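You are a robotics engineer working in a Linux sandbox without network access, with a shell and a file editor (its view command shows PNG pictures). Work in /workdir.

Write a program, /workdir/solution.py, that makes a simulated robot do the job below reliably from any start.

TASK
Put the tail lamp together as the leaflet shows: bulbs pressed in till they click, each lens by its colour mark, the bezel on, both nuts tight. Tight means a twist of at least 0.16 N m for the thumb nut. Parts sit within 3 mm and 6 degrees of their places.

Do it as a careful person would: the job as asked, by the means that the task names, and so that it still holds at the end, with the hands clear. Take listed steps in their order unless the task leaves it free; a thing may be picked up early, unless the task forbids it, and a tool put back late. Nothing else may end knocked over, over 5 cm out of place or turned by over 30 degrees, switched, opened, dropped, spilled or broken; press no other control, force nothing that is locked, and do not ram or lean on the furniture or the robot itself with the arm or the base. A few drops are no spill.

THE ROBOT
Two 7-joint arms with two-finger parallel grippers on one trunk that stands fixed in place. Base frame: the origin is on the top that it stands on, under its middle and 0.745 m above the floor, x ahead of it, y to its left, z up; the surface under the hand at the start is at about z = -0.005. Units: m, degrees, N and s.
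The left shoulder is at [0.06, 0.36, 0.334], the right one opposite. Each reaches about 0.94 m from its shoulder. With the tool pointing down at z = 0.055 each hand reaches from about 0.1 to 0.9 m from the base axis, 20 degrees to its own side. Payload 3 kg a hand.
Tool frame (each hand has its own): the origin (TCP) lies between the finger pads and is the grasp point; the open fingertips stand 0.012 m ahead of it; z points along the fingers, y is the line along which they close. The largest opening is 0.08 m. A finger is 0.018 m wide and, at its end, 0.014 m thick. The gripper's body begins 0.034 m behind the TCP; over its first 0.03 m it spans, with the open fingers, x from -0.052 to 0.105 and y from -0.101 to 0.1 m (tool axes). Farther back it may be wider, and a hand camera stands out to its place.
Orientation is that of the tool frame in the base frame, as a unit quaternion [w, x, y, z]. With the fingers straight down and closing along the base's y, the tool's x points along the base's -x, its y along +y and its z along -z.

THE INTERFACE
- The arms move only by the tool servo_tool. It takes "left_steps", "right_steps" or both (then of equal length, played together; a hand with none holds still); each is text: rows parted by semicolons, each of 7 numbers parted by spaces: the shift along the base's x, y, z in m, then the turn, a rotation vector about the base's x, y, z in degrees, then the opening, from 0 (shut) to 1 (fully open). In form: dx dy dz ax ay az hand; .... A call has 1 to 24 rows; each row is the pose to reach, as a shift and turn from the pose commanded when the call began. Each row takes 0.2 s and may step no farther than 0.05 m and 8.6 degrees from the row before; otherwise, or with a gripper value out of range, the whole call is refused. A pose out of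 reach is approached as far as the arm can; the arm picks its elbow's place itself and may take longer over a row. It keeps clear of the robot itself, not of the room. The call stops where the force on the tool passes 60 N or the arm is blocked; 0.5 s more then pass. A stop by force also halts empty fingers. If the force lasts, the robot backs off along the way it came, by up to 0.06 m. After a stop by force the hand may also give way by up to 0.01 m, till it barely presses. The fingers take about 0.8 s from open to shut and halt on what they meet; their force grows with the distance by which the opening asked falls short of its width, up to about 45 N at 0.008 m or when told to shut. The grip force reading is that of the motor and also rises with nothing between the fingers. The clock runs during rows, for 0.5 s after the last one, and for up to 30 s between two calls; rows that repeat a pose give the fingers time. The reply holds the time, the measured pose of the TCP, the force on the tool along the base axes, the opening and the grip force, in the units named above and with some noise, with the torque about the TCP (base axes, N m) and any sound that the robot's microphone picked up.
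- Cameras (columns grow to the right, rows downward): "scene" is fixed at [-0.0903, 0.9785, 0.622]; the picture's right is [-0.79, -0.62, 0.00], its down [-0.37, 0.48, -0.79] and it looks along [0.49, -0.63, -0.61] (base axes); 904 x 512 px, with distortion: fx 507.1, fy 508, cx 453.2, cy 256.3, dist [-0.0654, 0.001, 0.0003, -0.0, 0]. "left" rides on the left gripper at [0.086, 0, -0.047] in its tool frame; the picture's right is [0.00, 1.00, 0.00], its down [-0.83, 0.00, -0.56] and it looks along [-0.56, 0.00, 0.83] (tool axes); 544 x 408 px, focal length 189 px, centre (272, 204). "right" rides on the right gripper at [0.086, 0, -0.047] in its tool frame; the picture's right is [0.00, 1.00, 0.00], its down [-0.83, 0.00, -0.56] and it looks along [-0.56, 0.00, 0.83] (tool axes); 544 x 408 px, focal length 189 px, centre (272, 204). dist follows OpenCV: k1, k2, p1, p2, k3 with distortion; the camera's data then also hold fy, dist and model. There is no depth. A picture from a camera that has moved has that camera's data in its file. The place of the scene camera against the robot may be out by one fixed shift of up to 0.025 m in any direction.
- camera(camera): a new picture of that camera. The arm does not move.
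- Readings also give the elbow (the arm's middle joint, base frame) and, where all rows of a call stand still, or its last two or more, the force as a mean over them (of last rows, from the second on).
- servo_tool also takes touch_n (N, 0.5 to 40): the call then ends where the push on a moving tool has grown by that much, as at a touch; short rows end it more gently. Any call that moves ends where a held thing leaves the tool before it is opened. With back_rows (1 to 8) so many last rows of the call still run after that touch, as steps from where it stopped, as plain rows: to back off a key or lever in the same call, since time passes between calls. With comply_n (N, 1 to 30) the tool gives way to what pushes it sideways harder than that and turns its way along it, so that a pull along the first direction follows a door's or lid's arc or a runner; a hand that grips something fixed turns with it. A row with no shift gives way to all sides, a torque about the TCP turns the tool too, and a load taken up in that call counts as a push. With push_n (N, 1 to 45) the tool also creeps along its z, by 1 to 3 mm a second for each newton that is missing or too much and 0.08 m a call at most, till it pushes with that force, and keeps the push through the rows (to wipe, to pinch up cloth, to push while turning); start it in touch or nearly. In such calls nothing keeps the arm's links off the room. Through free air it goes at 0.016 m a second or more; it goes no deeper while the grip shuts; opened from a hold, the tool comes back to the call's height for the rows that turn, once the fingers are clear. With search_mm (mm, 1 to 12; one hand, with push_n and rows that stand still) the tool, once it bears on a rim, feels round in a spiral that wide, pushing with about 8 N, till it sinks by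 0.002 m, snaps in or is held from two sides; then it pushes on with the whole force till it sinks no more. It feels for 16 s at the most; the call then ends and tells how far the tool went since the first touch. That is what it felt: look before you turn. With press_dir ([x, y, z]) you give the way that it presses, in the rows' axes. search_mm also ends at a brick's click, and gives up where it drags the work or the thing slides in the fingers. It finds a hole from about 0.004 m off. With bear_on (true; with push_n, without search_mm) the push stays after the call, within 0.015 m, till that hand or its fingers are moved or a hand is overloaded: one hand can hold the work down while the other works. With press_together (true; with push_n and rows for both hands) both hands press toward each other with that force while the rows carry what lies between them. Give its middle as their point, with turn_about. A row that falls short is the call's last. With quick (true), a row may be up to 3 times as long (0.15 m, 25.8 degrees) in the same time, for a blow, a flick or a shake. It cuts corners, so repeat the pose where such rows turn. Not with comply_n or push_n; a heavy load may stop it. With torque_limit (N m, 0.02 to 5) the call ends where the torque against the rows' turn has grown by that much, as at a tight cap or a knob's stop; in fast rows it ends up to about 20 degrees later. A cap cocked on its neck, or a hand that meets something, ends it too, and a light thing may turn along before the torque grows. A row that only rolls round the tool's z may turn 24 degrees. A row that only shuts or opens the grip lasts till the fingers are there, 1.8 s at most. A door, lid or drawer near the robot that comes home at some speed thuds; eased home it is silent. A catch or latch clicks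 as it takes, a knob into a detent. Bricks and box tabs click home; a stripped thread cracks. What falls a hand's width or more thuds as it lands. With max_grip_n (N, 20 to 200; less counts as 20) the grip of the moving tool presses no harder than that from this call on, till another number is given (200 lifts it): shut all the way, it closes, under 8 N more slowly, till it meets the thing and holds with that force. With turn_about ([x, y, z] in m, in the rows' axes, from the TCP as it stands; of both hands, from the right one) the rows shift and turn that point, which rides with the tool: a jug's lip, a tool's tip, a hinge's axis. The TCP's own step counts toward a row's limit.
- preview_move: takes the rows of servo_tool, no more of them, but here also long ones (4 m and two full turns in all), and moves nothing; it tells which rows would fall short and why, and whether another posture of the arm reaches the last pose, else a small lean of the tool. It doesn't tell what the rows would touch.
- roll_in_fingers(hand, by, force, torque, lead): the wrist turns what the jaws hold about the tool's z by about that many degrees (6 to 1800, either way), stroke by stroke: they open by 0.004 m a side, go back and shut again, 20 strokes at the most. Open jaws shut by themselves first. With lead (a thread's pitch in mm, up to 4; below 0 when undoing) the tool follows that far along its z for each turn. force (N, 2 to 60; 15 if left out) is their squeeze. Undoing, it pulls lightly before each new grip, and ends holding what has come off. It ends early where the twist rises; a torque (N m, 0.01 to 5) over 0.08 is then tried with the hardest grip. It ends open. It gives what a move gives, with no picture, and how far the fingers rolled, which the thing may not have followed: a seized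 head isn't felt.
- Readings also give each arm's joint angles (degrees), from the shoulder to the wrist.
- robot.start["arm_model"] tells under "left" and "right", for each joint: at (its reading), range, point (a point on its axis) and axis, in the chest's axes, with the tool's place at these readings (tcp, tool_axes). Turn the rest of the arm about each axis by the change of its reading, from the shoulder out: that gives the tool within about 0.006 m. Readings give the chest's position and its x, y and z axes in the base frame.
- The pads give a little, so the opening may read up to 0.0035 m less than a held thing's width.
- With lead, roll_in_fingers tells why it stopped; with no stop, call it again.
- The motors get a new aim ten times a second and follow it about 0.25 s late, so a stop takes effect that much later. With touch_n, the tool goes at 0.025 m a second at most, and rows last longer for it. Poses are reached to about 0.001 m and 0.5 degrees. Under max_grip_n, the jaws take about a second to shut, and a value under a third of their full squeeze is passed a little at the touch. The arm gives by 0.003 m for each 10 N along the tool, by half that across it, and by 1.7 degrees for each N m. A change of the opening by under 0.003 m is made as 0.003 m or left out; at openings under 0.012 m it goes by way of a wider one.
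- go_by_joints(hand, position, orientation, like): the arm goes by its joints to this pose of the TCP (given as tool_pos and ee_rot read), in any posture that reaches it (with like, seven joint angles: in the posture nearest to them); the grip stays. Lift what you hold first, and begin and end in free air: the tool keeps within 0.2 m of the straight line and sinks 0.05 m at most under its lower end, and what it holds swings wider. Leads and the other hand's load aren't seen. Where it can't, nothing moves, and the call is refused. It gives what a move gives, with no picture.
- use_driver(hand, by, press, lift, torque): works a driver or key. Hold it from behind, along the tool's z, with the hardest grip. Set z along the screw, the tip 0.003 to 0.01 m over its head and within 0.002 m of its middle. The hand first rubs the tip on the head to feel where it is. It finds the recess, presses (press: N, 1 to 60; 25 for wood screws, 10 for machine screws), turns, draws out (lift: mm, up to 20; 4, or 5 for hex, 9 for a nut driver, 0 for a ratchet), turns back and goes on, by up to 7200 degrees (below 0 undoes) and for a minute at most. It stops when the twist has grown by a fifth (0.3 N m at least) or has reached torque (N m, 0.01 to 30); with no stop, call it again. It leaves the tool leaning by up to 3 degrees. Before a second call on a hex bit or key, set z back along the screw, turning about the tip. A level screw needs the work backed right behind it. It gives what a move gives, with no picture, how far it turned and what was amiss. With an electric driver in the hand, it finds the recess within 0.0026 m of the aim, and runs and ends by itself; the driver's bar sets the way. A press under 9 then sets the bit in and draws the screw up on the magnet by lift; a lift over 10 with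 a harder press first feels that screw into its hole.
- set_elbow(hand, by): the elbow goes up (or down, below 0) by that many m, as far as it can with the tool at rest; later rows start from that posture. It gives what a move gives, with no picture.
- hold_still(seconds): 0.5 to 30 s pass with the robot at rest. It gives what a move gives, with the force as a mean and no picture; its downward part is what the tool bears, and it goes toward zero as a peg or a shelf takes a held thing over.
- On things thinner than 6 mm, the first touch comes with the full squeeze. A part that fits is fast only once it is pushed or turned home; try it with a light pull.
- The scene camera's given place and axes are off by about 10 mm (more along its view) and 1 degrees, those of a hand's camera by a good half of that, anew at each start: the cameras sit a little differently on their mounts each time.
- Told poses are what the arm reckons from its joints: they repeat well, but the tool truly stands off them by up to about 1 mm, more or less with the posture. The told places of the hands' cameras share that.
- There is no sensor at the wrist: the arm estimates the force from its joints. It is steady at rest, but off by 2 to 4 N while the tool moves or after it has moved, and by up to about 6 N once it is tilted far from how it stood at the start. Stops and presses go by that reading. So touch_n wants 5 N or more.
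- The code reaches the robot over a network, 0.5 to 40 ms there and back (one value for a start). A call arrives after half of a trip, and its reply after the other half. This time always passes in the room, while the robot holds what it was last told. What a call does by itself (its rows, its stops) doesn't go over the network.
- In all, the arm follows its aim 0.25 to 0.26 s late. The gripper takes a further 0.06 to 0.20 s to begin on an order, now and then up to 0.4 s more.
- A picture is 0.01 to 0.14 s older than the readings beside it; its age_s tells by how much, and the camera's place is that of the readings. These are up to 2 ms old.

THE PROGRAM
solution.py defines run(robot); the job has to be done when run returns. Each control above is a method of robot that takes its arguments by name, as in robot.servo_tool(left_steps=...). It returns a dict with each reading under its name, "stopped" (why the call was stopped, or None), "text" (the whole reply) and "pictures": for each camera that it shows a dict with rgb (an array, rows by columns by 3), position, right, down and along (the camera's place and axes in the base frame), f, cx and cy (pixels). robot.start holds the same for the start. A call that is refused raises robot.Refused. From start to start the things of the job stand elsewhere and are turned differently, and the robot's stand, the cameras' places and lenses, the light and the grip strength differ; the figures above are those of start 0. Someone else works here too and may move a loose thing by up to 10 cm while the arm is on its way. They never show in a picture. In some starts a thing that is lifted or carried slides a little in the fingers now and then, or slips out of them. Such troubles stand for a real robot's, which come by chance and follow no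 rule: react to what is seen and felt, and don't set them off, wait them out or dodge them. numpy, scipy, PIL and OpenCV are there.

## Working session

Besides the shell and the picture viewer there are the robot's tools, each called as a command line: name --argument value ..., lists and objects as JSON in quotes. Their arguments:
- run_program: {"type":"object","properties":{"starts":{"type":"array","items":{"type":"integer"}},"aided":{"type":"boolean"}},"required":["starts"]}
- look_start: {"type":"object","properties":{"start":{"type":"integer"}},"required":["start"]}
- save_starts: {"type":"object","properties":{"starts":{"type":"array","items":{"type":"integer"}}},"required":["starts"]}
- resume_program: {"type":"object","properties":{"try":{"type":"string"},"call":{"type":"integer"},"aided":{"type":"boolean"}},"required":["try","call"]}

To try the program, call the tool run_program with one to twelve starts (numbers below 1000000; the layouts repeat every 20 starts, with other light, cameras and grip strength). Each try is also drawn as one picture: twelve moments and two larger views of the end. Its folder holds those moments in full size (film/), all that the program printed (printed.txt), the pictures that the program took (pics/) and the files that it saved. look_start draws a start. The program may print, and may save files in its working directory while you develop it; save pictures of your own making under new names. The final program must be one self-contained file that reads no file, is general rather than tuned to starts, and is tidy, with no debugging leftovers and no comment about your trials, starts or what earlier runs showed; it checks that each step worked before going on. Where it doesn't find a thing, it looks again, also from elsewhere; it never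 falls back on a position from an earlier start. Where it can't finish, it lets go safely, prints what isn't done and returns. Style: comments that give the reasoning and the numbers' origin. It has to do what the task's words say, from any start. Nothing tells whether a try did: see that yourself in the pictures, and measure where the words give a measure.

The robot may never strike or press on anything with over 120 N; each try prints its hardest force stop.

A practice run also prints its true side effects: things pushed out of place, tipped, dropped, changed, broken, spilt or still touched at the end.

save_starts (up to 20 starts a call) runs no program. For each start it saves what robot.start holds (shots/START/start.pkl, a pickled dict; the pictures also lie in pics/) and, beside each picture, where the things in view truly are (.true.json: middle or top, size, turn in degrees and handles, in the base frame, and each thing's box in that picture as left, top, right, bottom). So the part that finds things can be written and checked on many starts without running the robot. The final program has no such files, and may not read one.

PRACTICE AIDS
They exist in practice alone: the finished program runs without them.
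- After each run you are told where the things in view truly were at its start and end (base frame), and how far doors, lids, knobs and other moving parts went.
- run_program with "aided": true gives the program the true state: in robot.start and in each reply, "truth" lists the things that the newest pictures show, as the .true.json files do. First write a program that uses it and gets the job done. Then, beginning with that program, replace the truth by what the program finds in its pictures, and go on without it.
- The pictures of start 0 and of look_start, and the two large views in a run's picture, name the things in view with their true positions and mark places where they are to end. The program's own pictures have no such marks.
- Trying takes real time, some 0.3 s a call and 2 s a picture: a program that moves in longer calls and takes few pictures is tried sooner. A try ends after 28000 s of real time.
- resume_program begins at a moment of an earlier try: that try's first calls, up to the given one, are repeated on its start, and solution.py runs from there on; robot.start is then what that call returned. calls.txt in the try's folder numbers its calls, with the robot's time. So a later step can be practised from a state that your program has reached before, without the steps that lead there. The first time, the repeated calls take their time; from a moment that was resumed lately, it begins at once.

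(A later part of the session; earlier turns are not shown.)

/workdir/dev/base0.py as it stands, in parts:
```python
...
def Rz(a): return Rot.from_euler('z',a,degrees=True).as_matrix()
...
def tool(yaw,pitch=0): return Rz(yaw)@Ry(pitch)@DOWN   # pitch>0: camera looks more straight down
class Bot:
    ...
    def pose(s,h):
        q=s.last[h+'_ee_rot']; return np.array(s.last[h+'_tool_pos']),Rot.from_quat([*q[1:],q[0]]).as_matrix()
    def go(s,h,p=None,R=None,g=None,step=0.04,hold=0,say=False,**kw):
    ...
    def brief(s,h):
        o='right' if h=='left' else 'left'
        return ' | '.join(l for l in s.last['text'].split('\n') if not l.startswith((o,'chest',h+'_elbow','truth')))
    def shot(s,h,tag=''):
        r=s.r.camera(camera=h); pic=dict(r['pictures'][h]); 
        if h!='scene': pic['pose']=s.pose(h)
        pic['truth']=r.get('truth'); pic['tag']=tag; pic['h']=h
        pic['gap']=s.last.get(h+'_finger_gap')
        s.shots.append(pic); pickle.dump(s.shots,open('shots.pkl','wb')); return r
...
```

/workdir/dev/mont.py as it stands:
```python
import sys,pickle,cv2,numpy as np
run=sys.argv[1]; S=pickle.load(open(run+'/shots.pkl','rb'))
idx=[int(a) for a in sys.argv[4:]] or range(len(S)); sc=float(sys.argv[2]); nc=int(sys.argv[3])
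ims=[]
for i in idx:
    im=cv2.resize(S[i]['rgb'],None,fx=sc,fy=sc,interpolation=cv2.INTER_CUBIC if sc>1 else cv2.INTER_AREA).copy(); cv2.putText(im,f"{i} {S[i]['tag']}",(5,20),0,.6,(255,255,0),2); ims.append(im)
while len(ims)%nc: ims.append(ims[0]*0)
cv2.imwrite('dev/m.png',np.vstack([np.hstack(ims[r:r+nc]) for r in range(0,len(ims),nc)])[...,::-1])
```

View /workdir/dev/m.png

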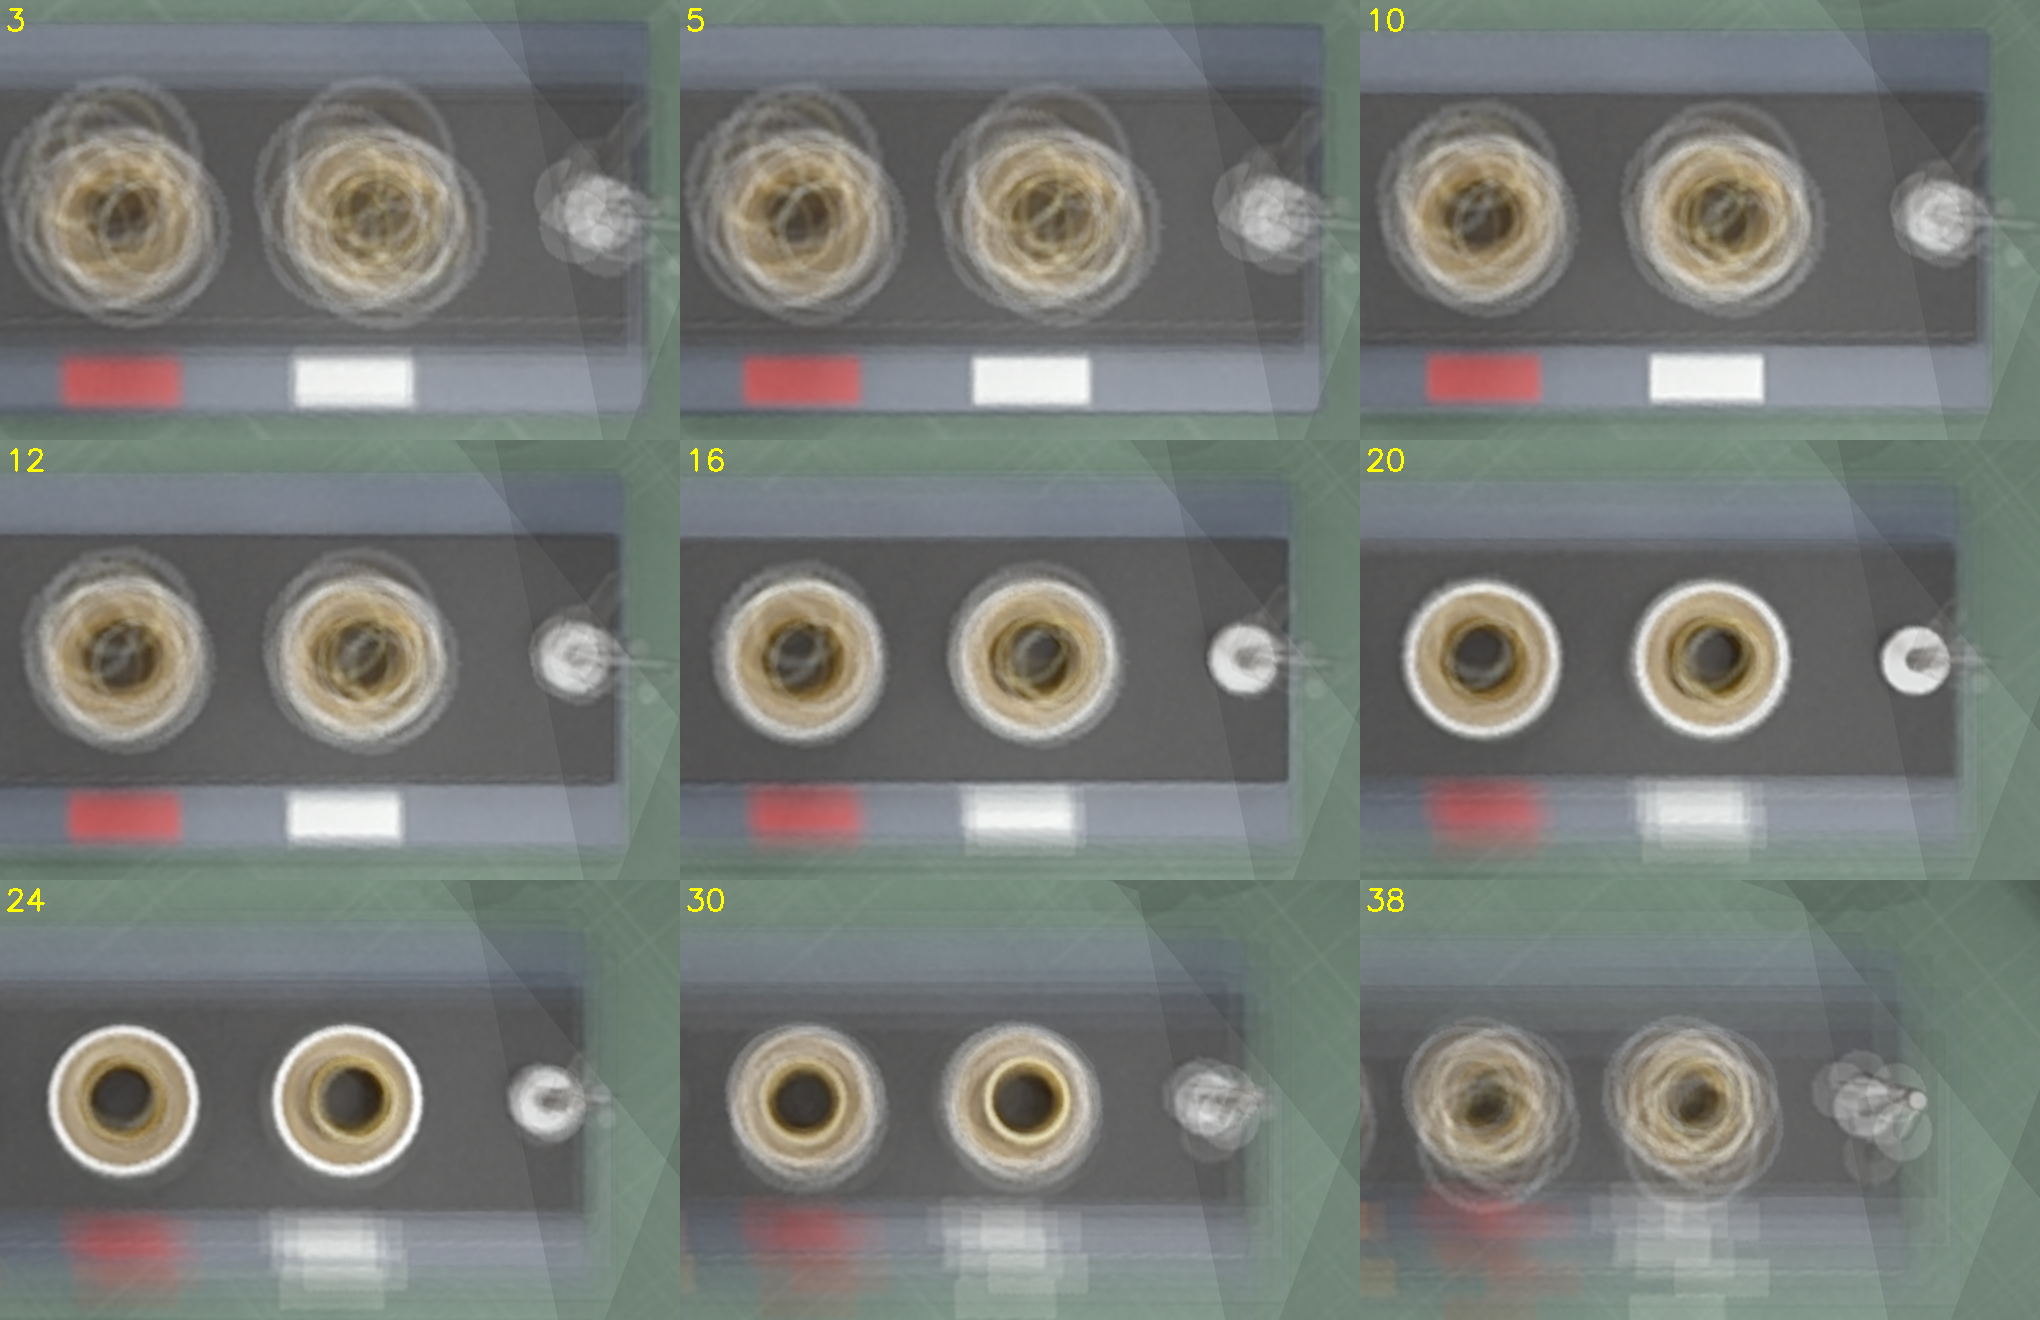

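View /workdir/dev/m2.png

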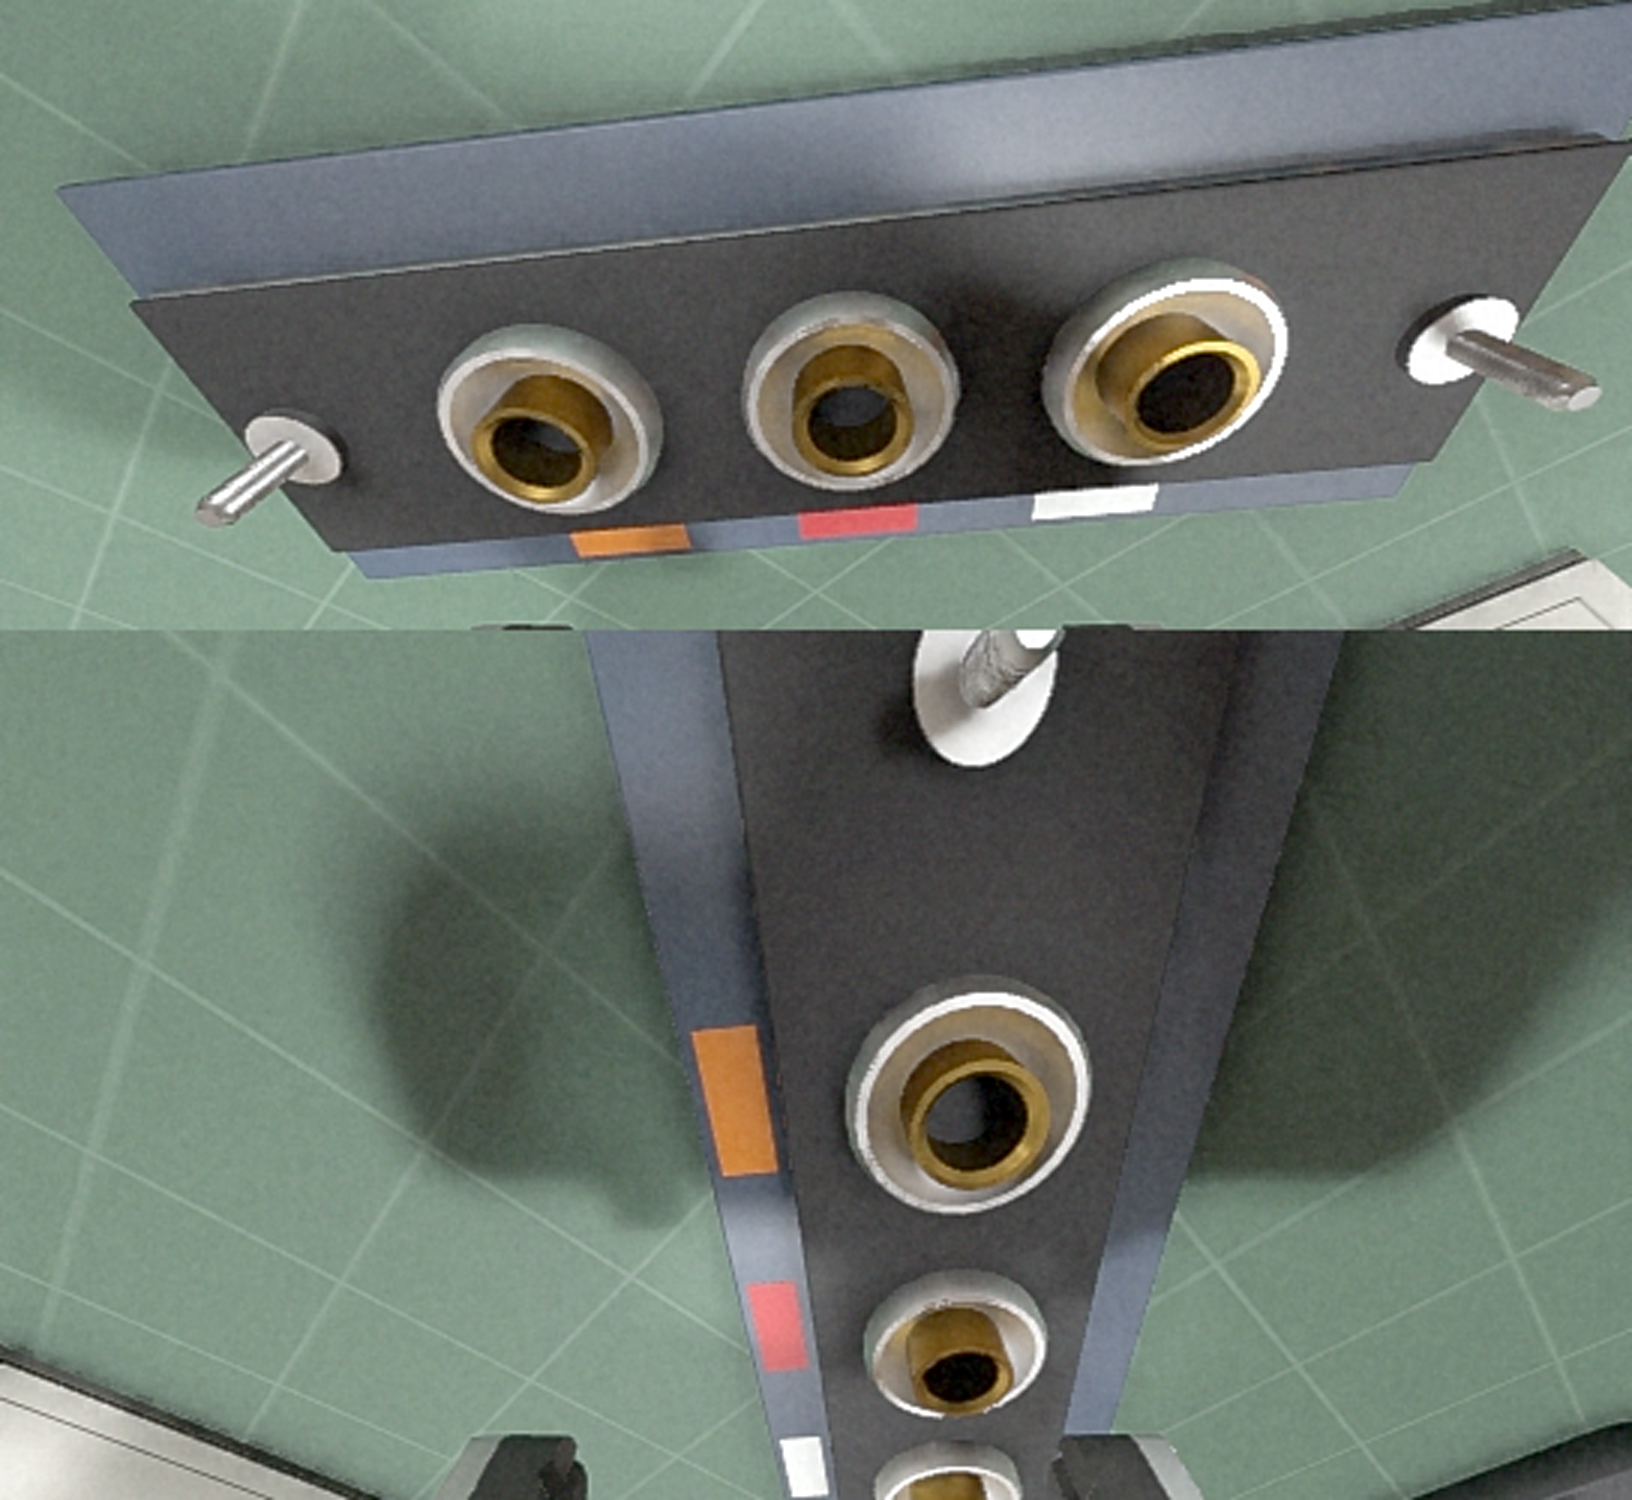

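```bash
cd /workdir; cat >> dev/base0.py <<'E'
    def fine(s,h,p,R=None):
        s.go(h,p,R,hold=1)
        for i in range(2):
            e=np.array(p)-s.pose(h)[0]
            if np.linalg.norm(e)<0.0004: break
            s.go(h,p,R,hold=1); print('  fine',e.round(4),(np.array(p)-s.pose(h)[0]).round(4))
    def call(s,name,h,**kw):
        s.last=getattr(s.r,name)(hand=h,**kw); print('--',name,kw,s.last['stopped'],'\n',s.brief(h)); return s.last
    def joints(s,h,p,R,like):
        q=Rot.from_matrix(R).as_quat(); return s.call('go_by_joints',h,position=[float(v) for v in p],orientation=[float(v) for v in (q[3],*q[:3])],like=like)
E
cat > dev/ex3.py <<'E'
def run(robot):
    b=Bot(robot); L='left'
    b.go('right',[0.38,-0.42,0.33],tool(0))
    T=-0.0047; o=np.array([0.328,0.159,T]); B=Rz(-135); U=np.array([0,0,1.])
    def pick(p,yaw,g,tag):
        p=np.array(p); b.go(L,[p[0],p[1],0.13],tool(yaw),g=1,hold=1); b.shot(L,tag+'0'); b.go(L,p+U*.045,hold=1); b.shot(L,tag+'1')
        b.go(L,g=g); b.go(L,p,step=.015,hold=1); b.shot(L,tag+'2'); b.go(L,g=0,max_grip_n=30,say=True); b.shot(L,tag+'3')
        b.go(L,[p[0],p[1],0.13],hold=2,say=True); b.shot(L,tag+'4')
    pick([0.371,0.514,0.028],-90,.5,'bulb')
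    b.go(L,o+U*.135,tool(-45)); b.fine(L,o+U*.063,tool(-45)); b.shot(L,'over'); print(b.brief(L))
    b.go(L,o+U*.04,touch_n=6,step=.002,say=True); b.shot(L,'touch')
    b.go(L,hold=8,push_n=25,search_mm=4,say=True); b.shot(L,'pushed'); print(b.last.keys())
    b.go(L,g=.5,say=True); b.go(L,o+U*.135,hold=1); r=b.shot(L,'after'); print([t for t in r['truth'] if 'bulb' in t['name']])
    b.go(L,[0.42,0.35,0.14])
    pick([0.477,0.624,0.028],-90,.85,'lens')
    b.go(L,o+U*.135,tool(-135)); b.fine(L,o+U*.095,tool(-135)); b.shot(L,'over'); print(b.brief(L))
    b.go(L,o+U*.04,touch_n=6,step=.004,say=True); b.shot(L,'touch')
    b.go(L,g=.8,say=True); b.go(L,o+U*.135,hold=1); r=b.shot(L,'after'); print([t for t in r['truth'] if 'red lens' in t['name']])
    pick([0.343,-0.086,0.016],-2,1,'bezel')
    b.go(L,o+U*.135,tool(45)); b.fine(L,o+U*.082,tool(45)); b.shot(L,'over'); print(b.brief(L))
    b.go(L,o+U*.02,touch_n=6,step=.004,say=True); b.shot(L,'touch')
    b.go(L,g=1,say=True); b.go(L,o+U*.135,hold=1); r=b.shot(L,'after'); print([t for t in r['truth'] if 'bezel' in t['name']])
    pick([0.321,-0.16,0.014],-90,.5,'nut')
    s=o+B@[-.108,0,0]
    b.go(L,s+U*.135,tool(-135)); b.fine(L,s+U*.058,tool(-135)); b.shot(L,'over'); print(b.brief(L))
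    b.go(L,s+U*.03,touch_n=6,step=.002,say=True); r=b.shot(L,'touch');print([t for t in r['truth'] if 'nut' in t['name']])
    b.call('roll_in_fingers',L,by=720,force=15,torque=0.2,lead=1); r=b.shot(L,'rolled'); print([t for t in r['truth'] if 'nut' in t['name'] or 'body' in t['name']])
E
cat dev/base0.py dev/ex3.py > solution.py
```

```text
(no output)
```

run_program --starts '[5]' --aided true

```text
start 5: the program ran to its end; ended at 94 s after 84 calls; force stops 0; side effects: lamp base is still touched; picture: runs/005_start5/film.png
truly, at the start (base frame, m): lamp body middle [0.328, 0.159, 0.014], turned -135.0 degrees; orange lens middle [0.461, 0.455, 0.023], turned -96.0 degrees; red lens middle [0.477, 0.624, 0.023], turned -96.0 degrees; white lens middle [0.479, 0.538, 0.023], turned -96.0 degrees; chrome bezel middle [0.343, -0.086, 0.01], turned -2.0 degrees; pearl bulb middle [0.399, 0.661, 0.01], turned 160.0 degrees; pearl bulb middle [0.366, 0.555, 0.01], turned -10.0 degrees; pearl bulb middle [0.371, 0.514, 0.02], turned -96.0 degrees; thumb nut middle [0.365, 0.451, 0.008], turned -96.0 degrees; thumb nut middle [0.321, -0.16, 0.008], turned -92.0 degrees; tail lamp leaflet middle [0.637, 0.154, 0.128], turned -94.0 degrees; black parts tray middle [0.429, 0.543, 0.002], turned -96.0 degrees; black parts tray middle [0.342, -0.116, 0.002], turned -92.0 degrees
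truly, at the end (base frame, m): lamp body middle [0.327, 0.157, 0.014], turned -134.0 degrees; orange lens middle [0.461, 0.455, 0.023], turned -96.0 degrees; red lens middle [0.326, 0.157, 0.035], turned -137.0 degrees; white lens middle [0.479, 0.538, 0.023], turned -96.0 degrees; chrome bezel middle [0.327, 0.157, 0.018], turned 46.0 degrees; pearl bulb middle [0.399, 0.661, 0.01], turned 158.0 degrees; pearl bulb middle [0.366, 0.553, 0.01], turned -52.0 degrees; thumb nut middle [0.365, 0.451, 0.008], turned -96.0 degrees; thumb nut middle [0.311, -0.18, 0.008], turned 134.0 degrees; tail lamp leaflet middle [0.637, 0.154, 0.128], turned -94.0 degrees; black parts tray middle [0.429, 0.543, 0.002], turned -96.0 degrees; red t-shirt middle [0.31, -0.363, 0.024], its own corners (two of the hem, then the upper outer ends) [[0.331, -0.376, 0.001], [0.303, -0.359, 0.052], [0.211, -0.352, 0.0], [0.406, -0.369, 0.0]], the middle of its top edge [0.227, -0.268, 0.003], 23% lying open; shallow basket middle [0.313, -0.35, 0.02], turned -6.0 degrees; black parts tray middle [0.343, -0.129, 0.002], turned -91.0 degrees
0 | left_finger_force: 25.5 | left_joint angles: [102.8, 29.2, -40.0, 119.4, 28.7, 40.9, -45.7] | left joints allow a turn about the tool's z of: [220.0, -180.0]
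  fine [ 0.0005 -0.0007  0.    ] [ 0.0001 -0.0003  0.    ]
time_s: 90.4 | left_tool_pos: [0.4043, 0.2357, 0.0533] | left_ee_rot: [0.002, 0.924, 0.383, 0.001] | left_wrist_force: [-0.2, 0.0, 0.5] | left_torque: [-0.15, 0.0, -0.04] | left_finger_gap: 0.0 | left_finger_force: 24.6 | left_joint angles: [74.0, 17.7, -42.4, 156.9, 51.6, 15.2, -152.6] | left joints allow a turn about the tool's z of: [140.0, -280.0]
-- left stopped in row 7 (left hand): the force on the tool changed by as much as was asked; the commanded pose now lies on the row's line, as far along as the tool got 
 time_s: 92.3 | left_tool_pos: [0.404, 0.2359, 0.0457] | left_ee_rot: [0.002, 0.924, 0.383, 0.001] | left_wrist_force: [-0.6, -0.9, 2.4] | left_torque: [0.15, -0.02, -0.2] | left_finger_gap: 0.0 | left_finger_force: 25.1 | left_joint angles: [71.2, 19.2, -39.0, 156.1, 55.0, 14.7, -155.2] | left joints allow a turn about the tool's z of: [140.0, -290.0] | stopped in row 7 (left hand): the force on the tool changed by as much as was asked; the commanded pose now lies on the row's line, as far along as the tool got
[{'name': 'thumb nut', 'centre': [0.365, 0.451, 0.008], 'size': [0.024, 0.024, 0.018], 'yaw': -96.0, 'tilt': 0, 'foot_top_z': [-0.001, 0.017]}, {'name': 'thumb nut', 'centre': [0.311, -0.18, 0.008], 'size': [0.024, 0.024, 0.018], 'yaw': 134.0, 'tilt': 0, 'foot_top_z': [-0.001, 0.017]}]
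-- roll_in_fingers {'by': 720, 'force': 15, 'torque': 0.2, 'lead': 1} the jaws are shut, and hold nothing 
 time_s: 94.4 | left_tool_pos: [0.4041, 0.2358, 0.0457] | left_ee_rot: [0.002, 0.924, 0.383, 0.001] | left_wrist_force: [-0.3, -0.8, 1.9] | left_mean force: [-0.24, -0.92, 2.0] | left_torque: [0.15, -0.03, -0.19] | left_finger_gap: 0.0 | left_finger_force: 24.8 | left_joint angles: [71.2, 19.2, -38.9, 156.1, 55.0, 14.6, -155.2] | fingers rolled: 0.0 | strokes: 0 | stopped: the jaws are shut, and hold nothing
[{'name': 'lamp body', 'centre': [0.327, 0.157, 0.014], 'size': [0.256, 0.096, 0.038], 'yaw': -134.0, 'tilt': 0, 'foot_top_z': [-0.005, 0.033]}, {'name': 'thumb nut', 'centre': [0.365, 0.451, 0.008], 'size': [0.024, 0.024, 0.018], 'yaw': -96.0, 'tilt': 0, 'foot_top_z': [-0.001, 0.017]}, {'name': 'thumb nut', 'centre': [0.311, -0.18, 0.008], 'size': [0.024, 0.024, 0.018], 'yaw': 134.0, 'tilt': 0, 'foot_top_z': [-0.001, 0.017]}]
```

```bash
cd /workdir; cat > dev/p.sh <<'E'
sed -e 's/left_//g; s/right_//g; s/| ee_rot[^|]*//; s/| left joints allow[^|]*//; s/| right joints allow[^|]*//; s/; the commanded pose now lies on the row.s line, as far along as the tool got//g' -e "s/'size': [^]]*], //g; s/, 'foot_top_z': [^]]*]//g; s/'name': //g; s/'centre': //g; s/finger_//g; s/wrist_//; s/tool_//; s/time_s/t/" "$@" | grep -v -e '^-- left ' -e '^-- right '
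E
bash dev/p.sh runs/005_start5/printed.txt | head -n -7; python3 dev/mont.py runs/005_start5 0.9 4 2 4 5 6 8 13 14 16 19 20 22 24
```

```text
 t: 12.1 | pos: [0.3713, 0.5141, 0.0275] | force: [-0.3, -0.3, 1.6] | mean force: [-0.44, -0.31, 1.42] | torque: [-0.04, 0.04, -0.14] | gap: 0.0244 | force: 32.1 | joint angles: [-7.2, 16.9, -9.6, 160.0, 38.7, 4.5, -145.1] 
 t: 13.7 | pos: [0.3709, 0.5137, 0.1297] | force: [0.6, -0.2, 0.9] | mean force: [0.29, -0.13, 1.09] | torque: [0.02, 0.17, -0.12] | gap: 0.0244 | force: 31.8 | joint angles: [9.7, -10.8, -40.5, 165.4, -17.7, 23.9, -104.1] 
  fine [-0.0005 -0.0001 -0.0003] [ 0.0008  0.0001 -0.0004]
  fine [ 0.0008  0.0001 -0.0004] [-0.0008  0.      0.0008]
t: 19.2 | pos: [0.3288, 0.159, 0.0575] | force: [-0.6, -0.4, 0.9] | torque: [-0.01, -0.05, -0.11] | gap: 0.0244 | force: 32.0 | joint angles: [64.8, 8.4, -21.5, 165.1, 24.7, 8.0, -26.0] 
 t: 22.1 | pos: [0.3283, 0.1591, 0.0407] | force: [0.6, -0.3, 1.9] | torque: [0.05, 0.15, -0.01] | gap: 0.0244 | force: 32.0 | joint angles: [57.5, 12.6, -12.1, 163.5, 33.6, 5.2, -32.8] | stopped in row 11 (left hand): the force on the tool changed by as much as was asked
 t: 27.8 | pos: [0.3272, 0.1567, 0.0393] | force: [-0.3, 0.8, 1.3] | mean force: [0.5, 1.39, 11.63] | torque: [-0.01, 0.09, -0.14] | gap: 0.0244 | force: 32.1 | joint angles: [56.4, 13.0, -10.4, 163.4, 34.3, 4.4, -32.7] | the left tool went since the first touch: [-0.0014, -0.0022, -0.0012] | heard: snap | stopped in row 9 (left hand): it sank and bears again, or is held from two sides; the commanded pose is now the measured one
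dict_keys(['stopped', 'text', 't', 'pos', 'ee_rot', 'force', 'mean force', 'torque', 'gap', 'force', 'joint angles', 'elbow', 'tool_pos', 'ee_rot', 'wrist_force', 'mean force', 'torque', 'gap', 'force', 'joint angles', 'elbow', "left joints allow a turn about the tool's z of", 'the left tool went since the first touch', 'chest position', 'chest axes', 'heard', 'stopped in row 9 (left hand)', 'truth', 'pictures'])
 t: 28.8 | pos: [0.3272, 0.1566, 0.0393] | force: [-0.2, -0.1, 1.1] | mean force: [-0.19, 0.08, 1.23] | torque: [-0.05, 0.11, -0.14] | gap: 0.0405 | force: 0.1 | joint angles: [56.6, 13.0, -10.5, 163.4, 34.2, 4.4, -32.6] 
[{'pearl bulb', [0.399, 0.661, 0.01], 'yaw': 159.0, 'tilt': 79}, {'pearl bulb', [0.366, 0.553, 0.01], 'yaw': -52.0, 'tilt': 78}, {'pearl bulb', [0.327, 0.157, 0.032], 'yaw': -51.0, 'tilt': 0}]
 t: 39.6 | pos: [0.4776, 0.6239, 0.0284] | force: [0.1, 0.3, 1.9] | mean force: [-0.11, 0.4, 1.88] | torque: [-0.05, 0.15, -0.17] | gap: 0.0458 | force: 32.3 | joint angles: [101.9, -36.4, -140.7, 132.3, -53.0, 28.4, -85.4] 
 t: 41.2 | pos: [0.477, 0.6241, 0.1302] | force: [0.7, -0.5, 0.6] | mean force: [0.37, -0.6, 0.94] | torque: [0.04, 0.25, -0.25] | gap: 0.0458 | force: 32.3 | joint angles: [86.4, -22.7, -121.4, 136.9, -34.4, 36.0, -98.2] 
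  fine [-0.0005  0.0003 -0.0001] [ 0.0002 -0.0006 -0.0004]
  fine [ 0.0002 -0.0006 -0.0004] [-0.0005  0.0001 -0.0002]
t: 47.4 | pos: [0.3285, 0.1589, 0.0905] | force: [0.3, 0.6, 0.7] | torque: [-0.06, 0.1, -0.11] | gap: 0.0458 | force: 31.9 | joint angles: [86.4, -1.6, -51.0, 167.4, -5.3, 13.6, -94.2] 
 t: 50.5 | pos: [0.3279, 0.1588, 0.0472] | force: [0.2, 0.1, 0.8] | torque: [-0.06, 0.13, -0.15] | gap: 0.0458 | force: 32.4 | joint angles: [76.6, 13.0, -27.9, 162.6, 45.7, 8.4, -130.8] | stopped in row 13 (left hand): the force on the tool changed by as much as was asked
 t: 51.5 | pos: [0.3277, 0.159, 0.0471] | force: [0.5, 0.1, 1.1] | mean force: [0.39, 0.07, 0.99] | torque: [-0.07, 0.15, -0.12] | gap: 0.0638 | force: 0.0 | joint angles: [76.5, 13.0, -27.9, 162.6, 45.7, 8.3, -130.9] 
[{'red lens', [0.327, 0.157, 0.035], 'yaw': -138.0, 'tilt': 0}]
 t: 62.1 | pos: [0.3439, -0.0862, 0.0205] | force: [1.6, 1.7, 13.9] | mean force: [1.32, 1.75, 13.85] | torque: [0.5, 0.27, -0.13] | gap: 0.0583 | force: 31.5 | joint angles: [92.6, 37.4, -30.7, 126.1, 41.4, 27.7, 26.9] 
 t: 63.7 | pos: [0.3419, -0.0855, 0.125] | force: [0.6, -0.3, -0.5] | mean force: [0.69, 0.04, -0.22] | torque: [-0.1, 0.12, -0.18] | gap: 0.0583 | force: 32.0 | joint angles: [103.3, 22.9, -44.2, 130.8, 28.2, 35.9, 35.7] 
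t: 67.5 | pos: [0.3278, 0.1591, 0.0775] | force: [1.0, 0.5, -0.1] | torque: [0.03, 0.24, -0.05] | gap: 0.0583 | force: 31.8 | joint angles: [110.3, 7.6, -64.5, 165.6, 33.6, 12.9, 58.1] 
 t: 69.5 | pos: [0.3279, 0.1583, 0.0567] | force: [0.8, -0.3, -2.6] | torque: [-0.07, 0.04, -0.02] | gap: 0.0583 | force: 31.8 | joint angles: [93.9, 13.3, -44.1, 162.4, 51.5, 12.2, 44.7] | stopped in row 7 (left hand): the force on the tool changed by as much as was asked
 t: 70.5 | pos: [0.3286, 0.1587, 0.0578] | force: [0.2, 0.2, 1.6] | mean force: [0.03, -0.1, 0.45] | torque: [-0.18, 0.02, -0.11] | gap: 0.0801 | force: 0.0 | joint angles: [94.2, 13.1, -44.7, 162.5, 50.8, 12.2, 45.1] 
[{'chrome bezel', [0.327, 0.158, 0.044], 'yaw': 45.0, 'tilt': 14}]
 t: 81.8 | pos: [0.3213, -0.1601, 0.0137] | force: [0.3, 0.3, 1.8] | mean force: [0.26, 0.31, 1.69] | torque: [-0.1, 0.19, -0.03] | gap: 0.0 | force: 25.2 | joint angles: [94.3, 43.2, -29.0, 115.4, 39.6, 31.3, -52.8] 
 t: 83.3 | pos: [0.3208, -0.1603, 0.1298] | force: [0.6, -0.5, 0.1] | mean force: [0.45, -0.15, 0.76] | torque: [0.14, 0.1, -0.1] | gap: 0.0 | force: 25.5 | joint angles: [102.8, 29.2, -40.0, 119.4, 28.7, 40.9, -45.7] 
```

View /workdir/dev/m.png

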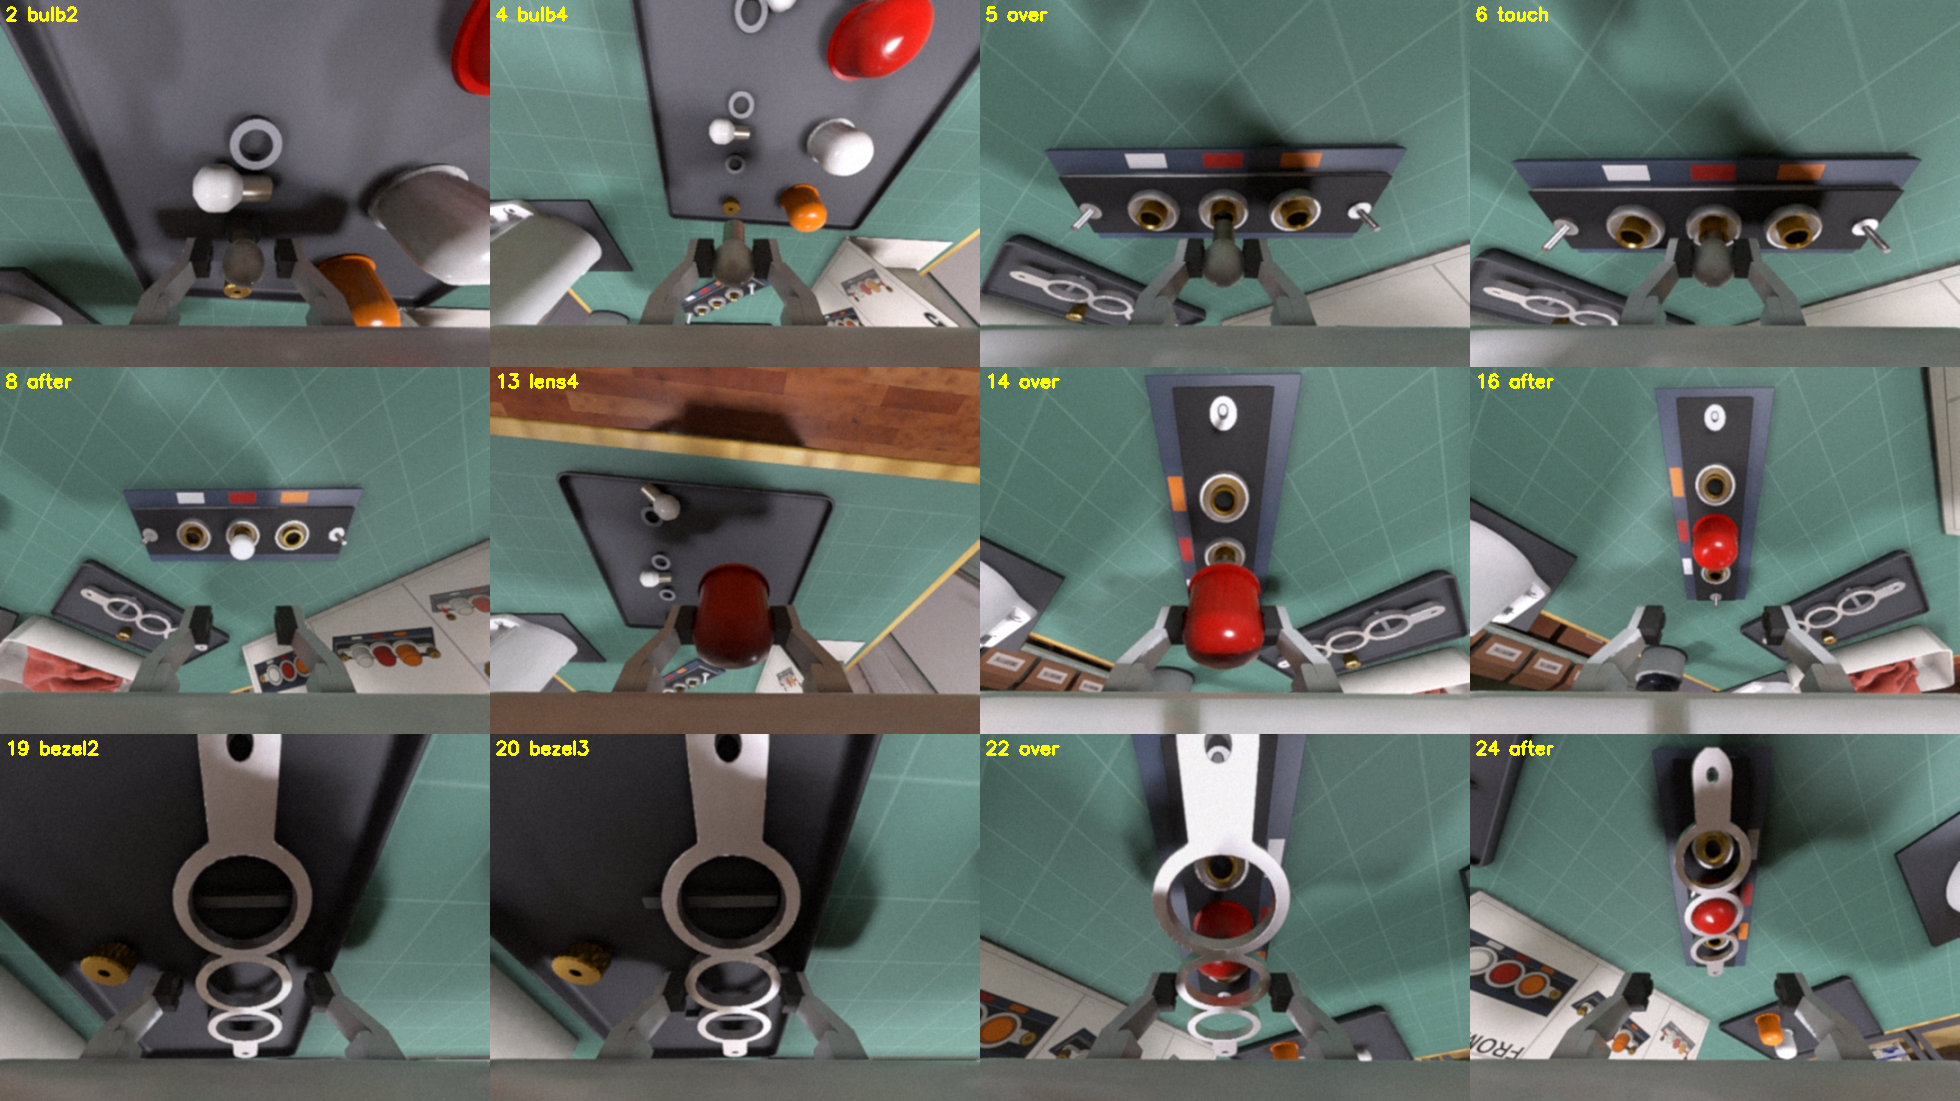

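```bash
cd /workdir; cat > dev/kin.py <<'E'
class Kin:
    def __init__(s,start,h):
        m=start['arm_model'][h]; s.at=np.array(m['at']); s.lim=np.array(m['range']); c=np.array(start['chest position'])
        s.pt=np.array(m['point'])+c; s.ax=np.array(m['axis']); s.ax/=np.linalg.norm(s.ax,axis=1)[:,None]; s.tcp=np.array(m['tcp'])+c; s.R0=np.array(m['tool_axes']).T; s.sg=s.ax[0,2]
    def fk(s,q):
        R=np.eye(3); t=np.zeros(3); P=[];A=[]
        Rs=Rot.from_rotvec(s.ax*np.radians(np.array(q)-s.at)[:,None]).as_matrix()
        for i in range(7):
            P.append(R@s.pt[i]+t); A.append(R@s.ax[i]); t=t+R@(s.pt[i]-Rs[i]@s.pt[i]); R=R@Rs[i]
        return R@s.tcp+t,R@s.R0,np.array(P),np.array(A)
    def ik(s,p,R,q=None,q3=0):
        if q is None:
            az=np.degrees(np.arctan2(p[1]-s.pt[0,1],p[0]-s.pt[0,0])); best=None
            for q7 in (-150,-45,60):
                r=s.ik(p,R,np.array([s.sg*az,10,q3,130,0,40,q7]))
                if best is None or r[1]<best[1]: best=r
            return best
        q=np.array(q,float)
        for i in range(80):
            t,Q,P,A=s.fk(q); e=np.r_[p-t,.3*Rot.from_matrix(R@Q.T).as_rotvec()]
            if np.linalg.norm(e)<1e-5: break
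            J=np.c_[np.cross(A,t-P),.3*A].T; J[:,2]=0
            d=np.degrees(J.T@np.linalg.solve(J@J.T+1e-4*np.eye(6),e)); q=np.clip(q+d/max(1,abs(d).max()/20),s.lim[:,0]+3,s.lim[:,1]-3)
        return q,np.linalg.norm(e)
E
cat > dev/ex4.py <<'E'
import sys,time
def run(robot):
    sys.stdout=open('log.txt','w',buffering=1)
    b=Bot(robot); L='left'; K=Kin(robot.start,L)
    b.go('right',[0.38,-0.42,0.33],tool(0))
    T=-0.0047; o=np.array([0.328,0.159,T]); B=Rz(-135); U=np.array([0,0,1.])
    def J(p,R):
        q,e=K.ik(np.array(p),R); t=time.time(); b.joints(L,p,R,[float(v) for v in q.round(1)])
    def still(n=3):
        for i in range(n): b.last=robot.hold_still(seconds=.7); print('   ',b.last['left_tool_pos'],b.last['left_ee_rot'],b.last['left_mean force'],b.last['left_joint angles'])
    def pick(p,yaw,g,tag):
        p=np.array(p); J([p[0],p[1],0.13],tool(yaw)); b.go(L,p+U*.045,hold=1,g=g); b.shot(L,tag+'1')
        b.go(L,p,step=.015,hold=1);  b.go(L,g=0,max_grip_n=30,say=True)
        b.go(L,[p[0],p[1],0.13],hold=2,say=True); b.shot(L,tag+'4')
    pick([0.343,-0.086,0.016],-2,.85,'bezel')
    J(o+U*.135,tool(45)); still(); b.go(L,o+U*.05,tool(45),say=True); still(); b.shot(L,'over')
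    for k in range(3):
        b.last=robot.servo_tool(left_steps='0.0003 0 0 0 0 0 0'); print('+x',b.last['left_tool_pos'])
    for k in range(3):
        b.last=robot.servo_tool(left_steps='-0.0003 0 0 0 0 0 0'); print('-x',b.last['left_tool_pos'])
    for k in range(3):
        b.last=robot.servo_tool(left_steps='0 0 0 0 0 0 0'); print('0',b.last['left_tool_pos'],b.last['left_joint angles'])
    b.go(L,o+U*.02,touch_n=6,step=.004,say=True); b.shot(L,'touch')
    b.go(L,g=.85,say=True); b.go(L,o+U*.135,hold=1); r=b.shot(L,'after'); print([t for t in r['truth'] if 'bezel' in t['name']])
    pick([0.321,-0.16,0.014],-90,.5,'nut')
    s=o+B@[-.108,0,0]
    J(s+U*.135,tool(-135)); b.fine(L,s+U*.058,tool(-135)); b.shot(L,'over'); print(b.brief(L))
    b.go(L,s+U*.03,touch_n=6,step=.002,say=True); r=b.shot(L,'touch');print([t for t in r['truth'] if 'nut' in t['name']])
    for k in range(4):
        b.call('roll_in_fingers',L,by=720,force=15,torque=0.2,lead=1); r=b.shot(L,'rolled'); print([t for t in r['truth'] if 'nut' in t['name'] or 'body' in t['name']])
E
cat dev/base0.py dev/kin.py dev/ex4.py > solution.py
```

```text
(no output)
```

run_program --starts '[5]' --aided true

```text
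start 5: the program ran to its end; ended at 259 s after 53 calls; force stops 0; side effects: none; picture: runs/006_start5/film.png
truly, at the start (base frame, m): lamp body middle [0.328, 0.159, 0.014], turned -135.0 degrees; orange lens middle [0.461, 0.455, 0.023], turned -96.0 degrees; red lens middle [0.477, 0.624, 0.023], turned -96.0 degrees; white lens middle [0.479, 0.538, 0.023], turned -96.0 degrees; chrome bezel middle [0.343, -0.086, 0.01], turned -2.0 degrees; pearl bulb middle [0.399, 0.661, 0.01], turned 160.0 degrees; pearl bulb middle [0.366, 0.555, 0.01], turned -10.0 degrees; pearl bulb middle [0.371, 0.514, 0.02], turned -96.0 degrees; thumb nut middle [0.365, 0.451, 0.008], turned -96.0 degrees; thumb nut middle [0.321, -0.16, 0.008], turned -92.0 degrees; tail lamp leaflet middle [0.637, 0.154, 0.128], turned -94.0 degrees; black parts tray middle [0.429, 0.543, 0.002], turned -96.0 degrees; black parts tray middle [0.342, -0.116, 0.002], turned -92.0 degrees
truly, at the end (base frame, m): lamp body middle [0.326, 0.16, 0.014], turned -133.0 degrees; red lens middle [0.477, 0.624, 0.023], turned -96.0 degrees; white lens middle [0.479, 0.538, 0.023], turned -96.0 degrees; chrome bezel middle [0.326, 0.161, 0.018], turned 47.0 degrees; pearl bulb middle [0.399, 0.661, 0.01], turned 160.0 degrees; pearl bulb middle [0.366, 0.555, 0.01], turned -10.0 degrees; pearl bulb middle [0.371, 0.514, 0.02], turned -96.0 degrees; thumb nut middle [0.365, 0.451, 0.008], turned -96.0 degrees; thumb nut middle [0.4, 0.239, 0.031], turned -140.0 degrees; tail lamp leaflet middle [0.637, 0.154, 0.128], turned -94.0 degrees; black parts tray middle [0.429, 0.543, 0.002], turned -96.0 degrees; red t-shirt middle [0.31, -0.363, 0.024], its own corners (two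 of the hem, then the upper outer ends) [[0.331, -0.376, 0.001], [0.303, -0.359, 0.052], [0.211, -0.352, 0.0], [0.406, -0.369, 0.0]], the middle of its top edge [0.227, -0.268, 0.003], 23% lying open; shallow basket middle [0.313, -0.35, 0.02], turned -6.0 degrees; black parts tray middle [0.342, -0.116, 0.002], turned -92.0 degrees
```

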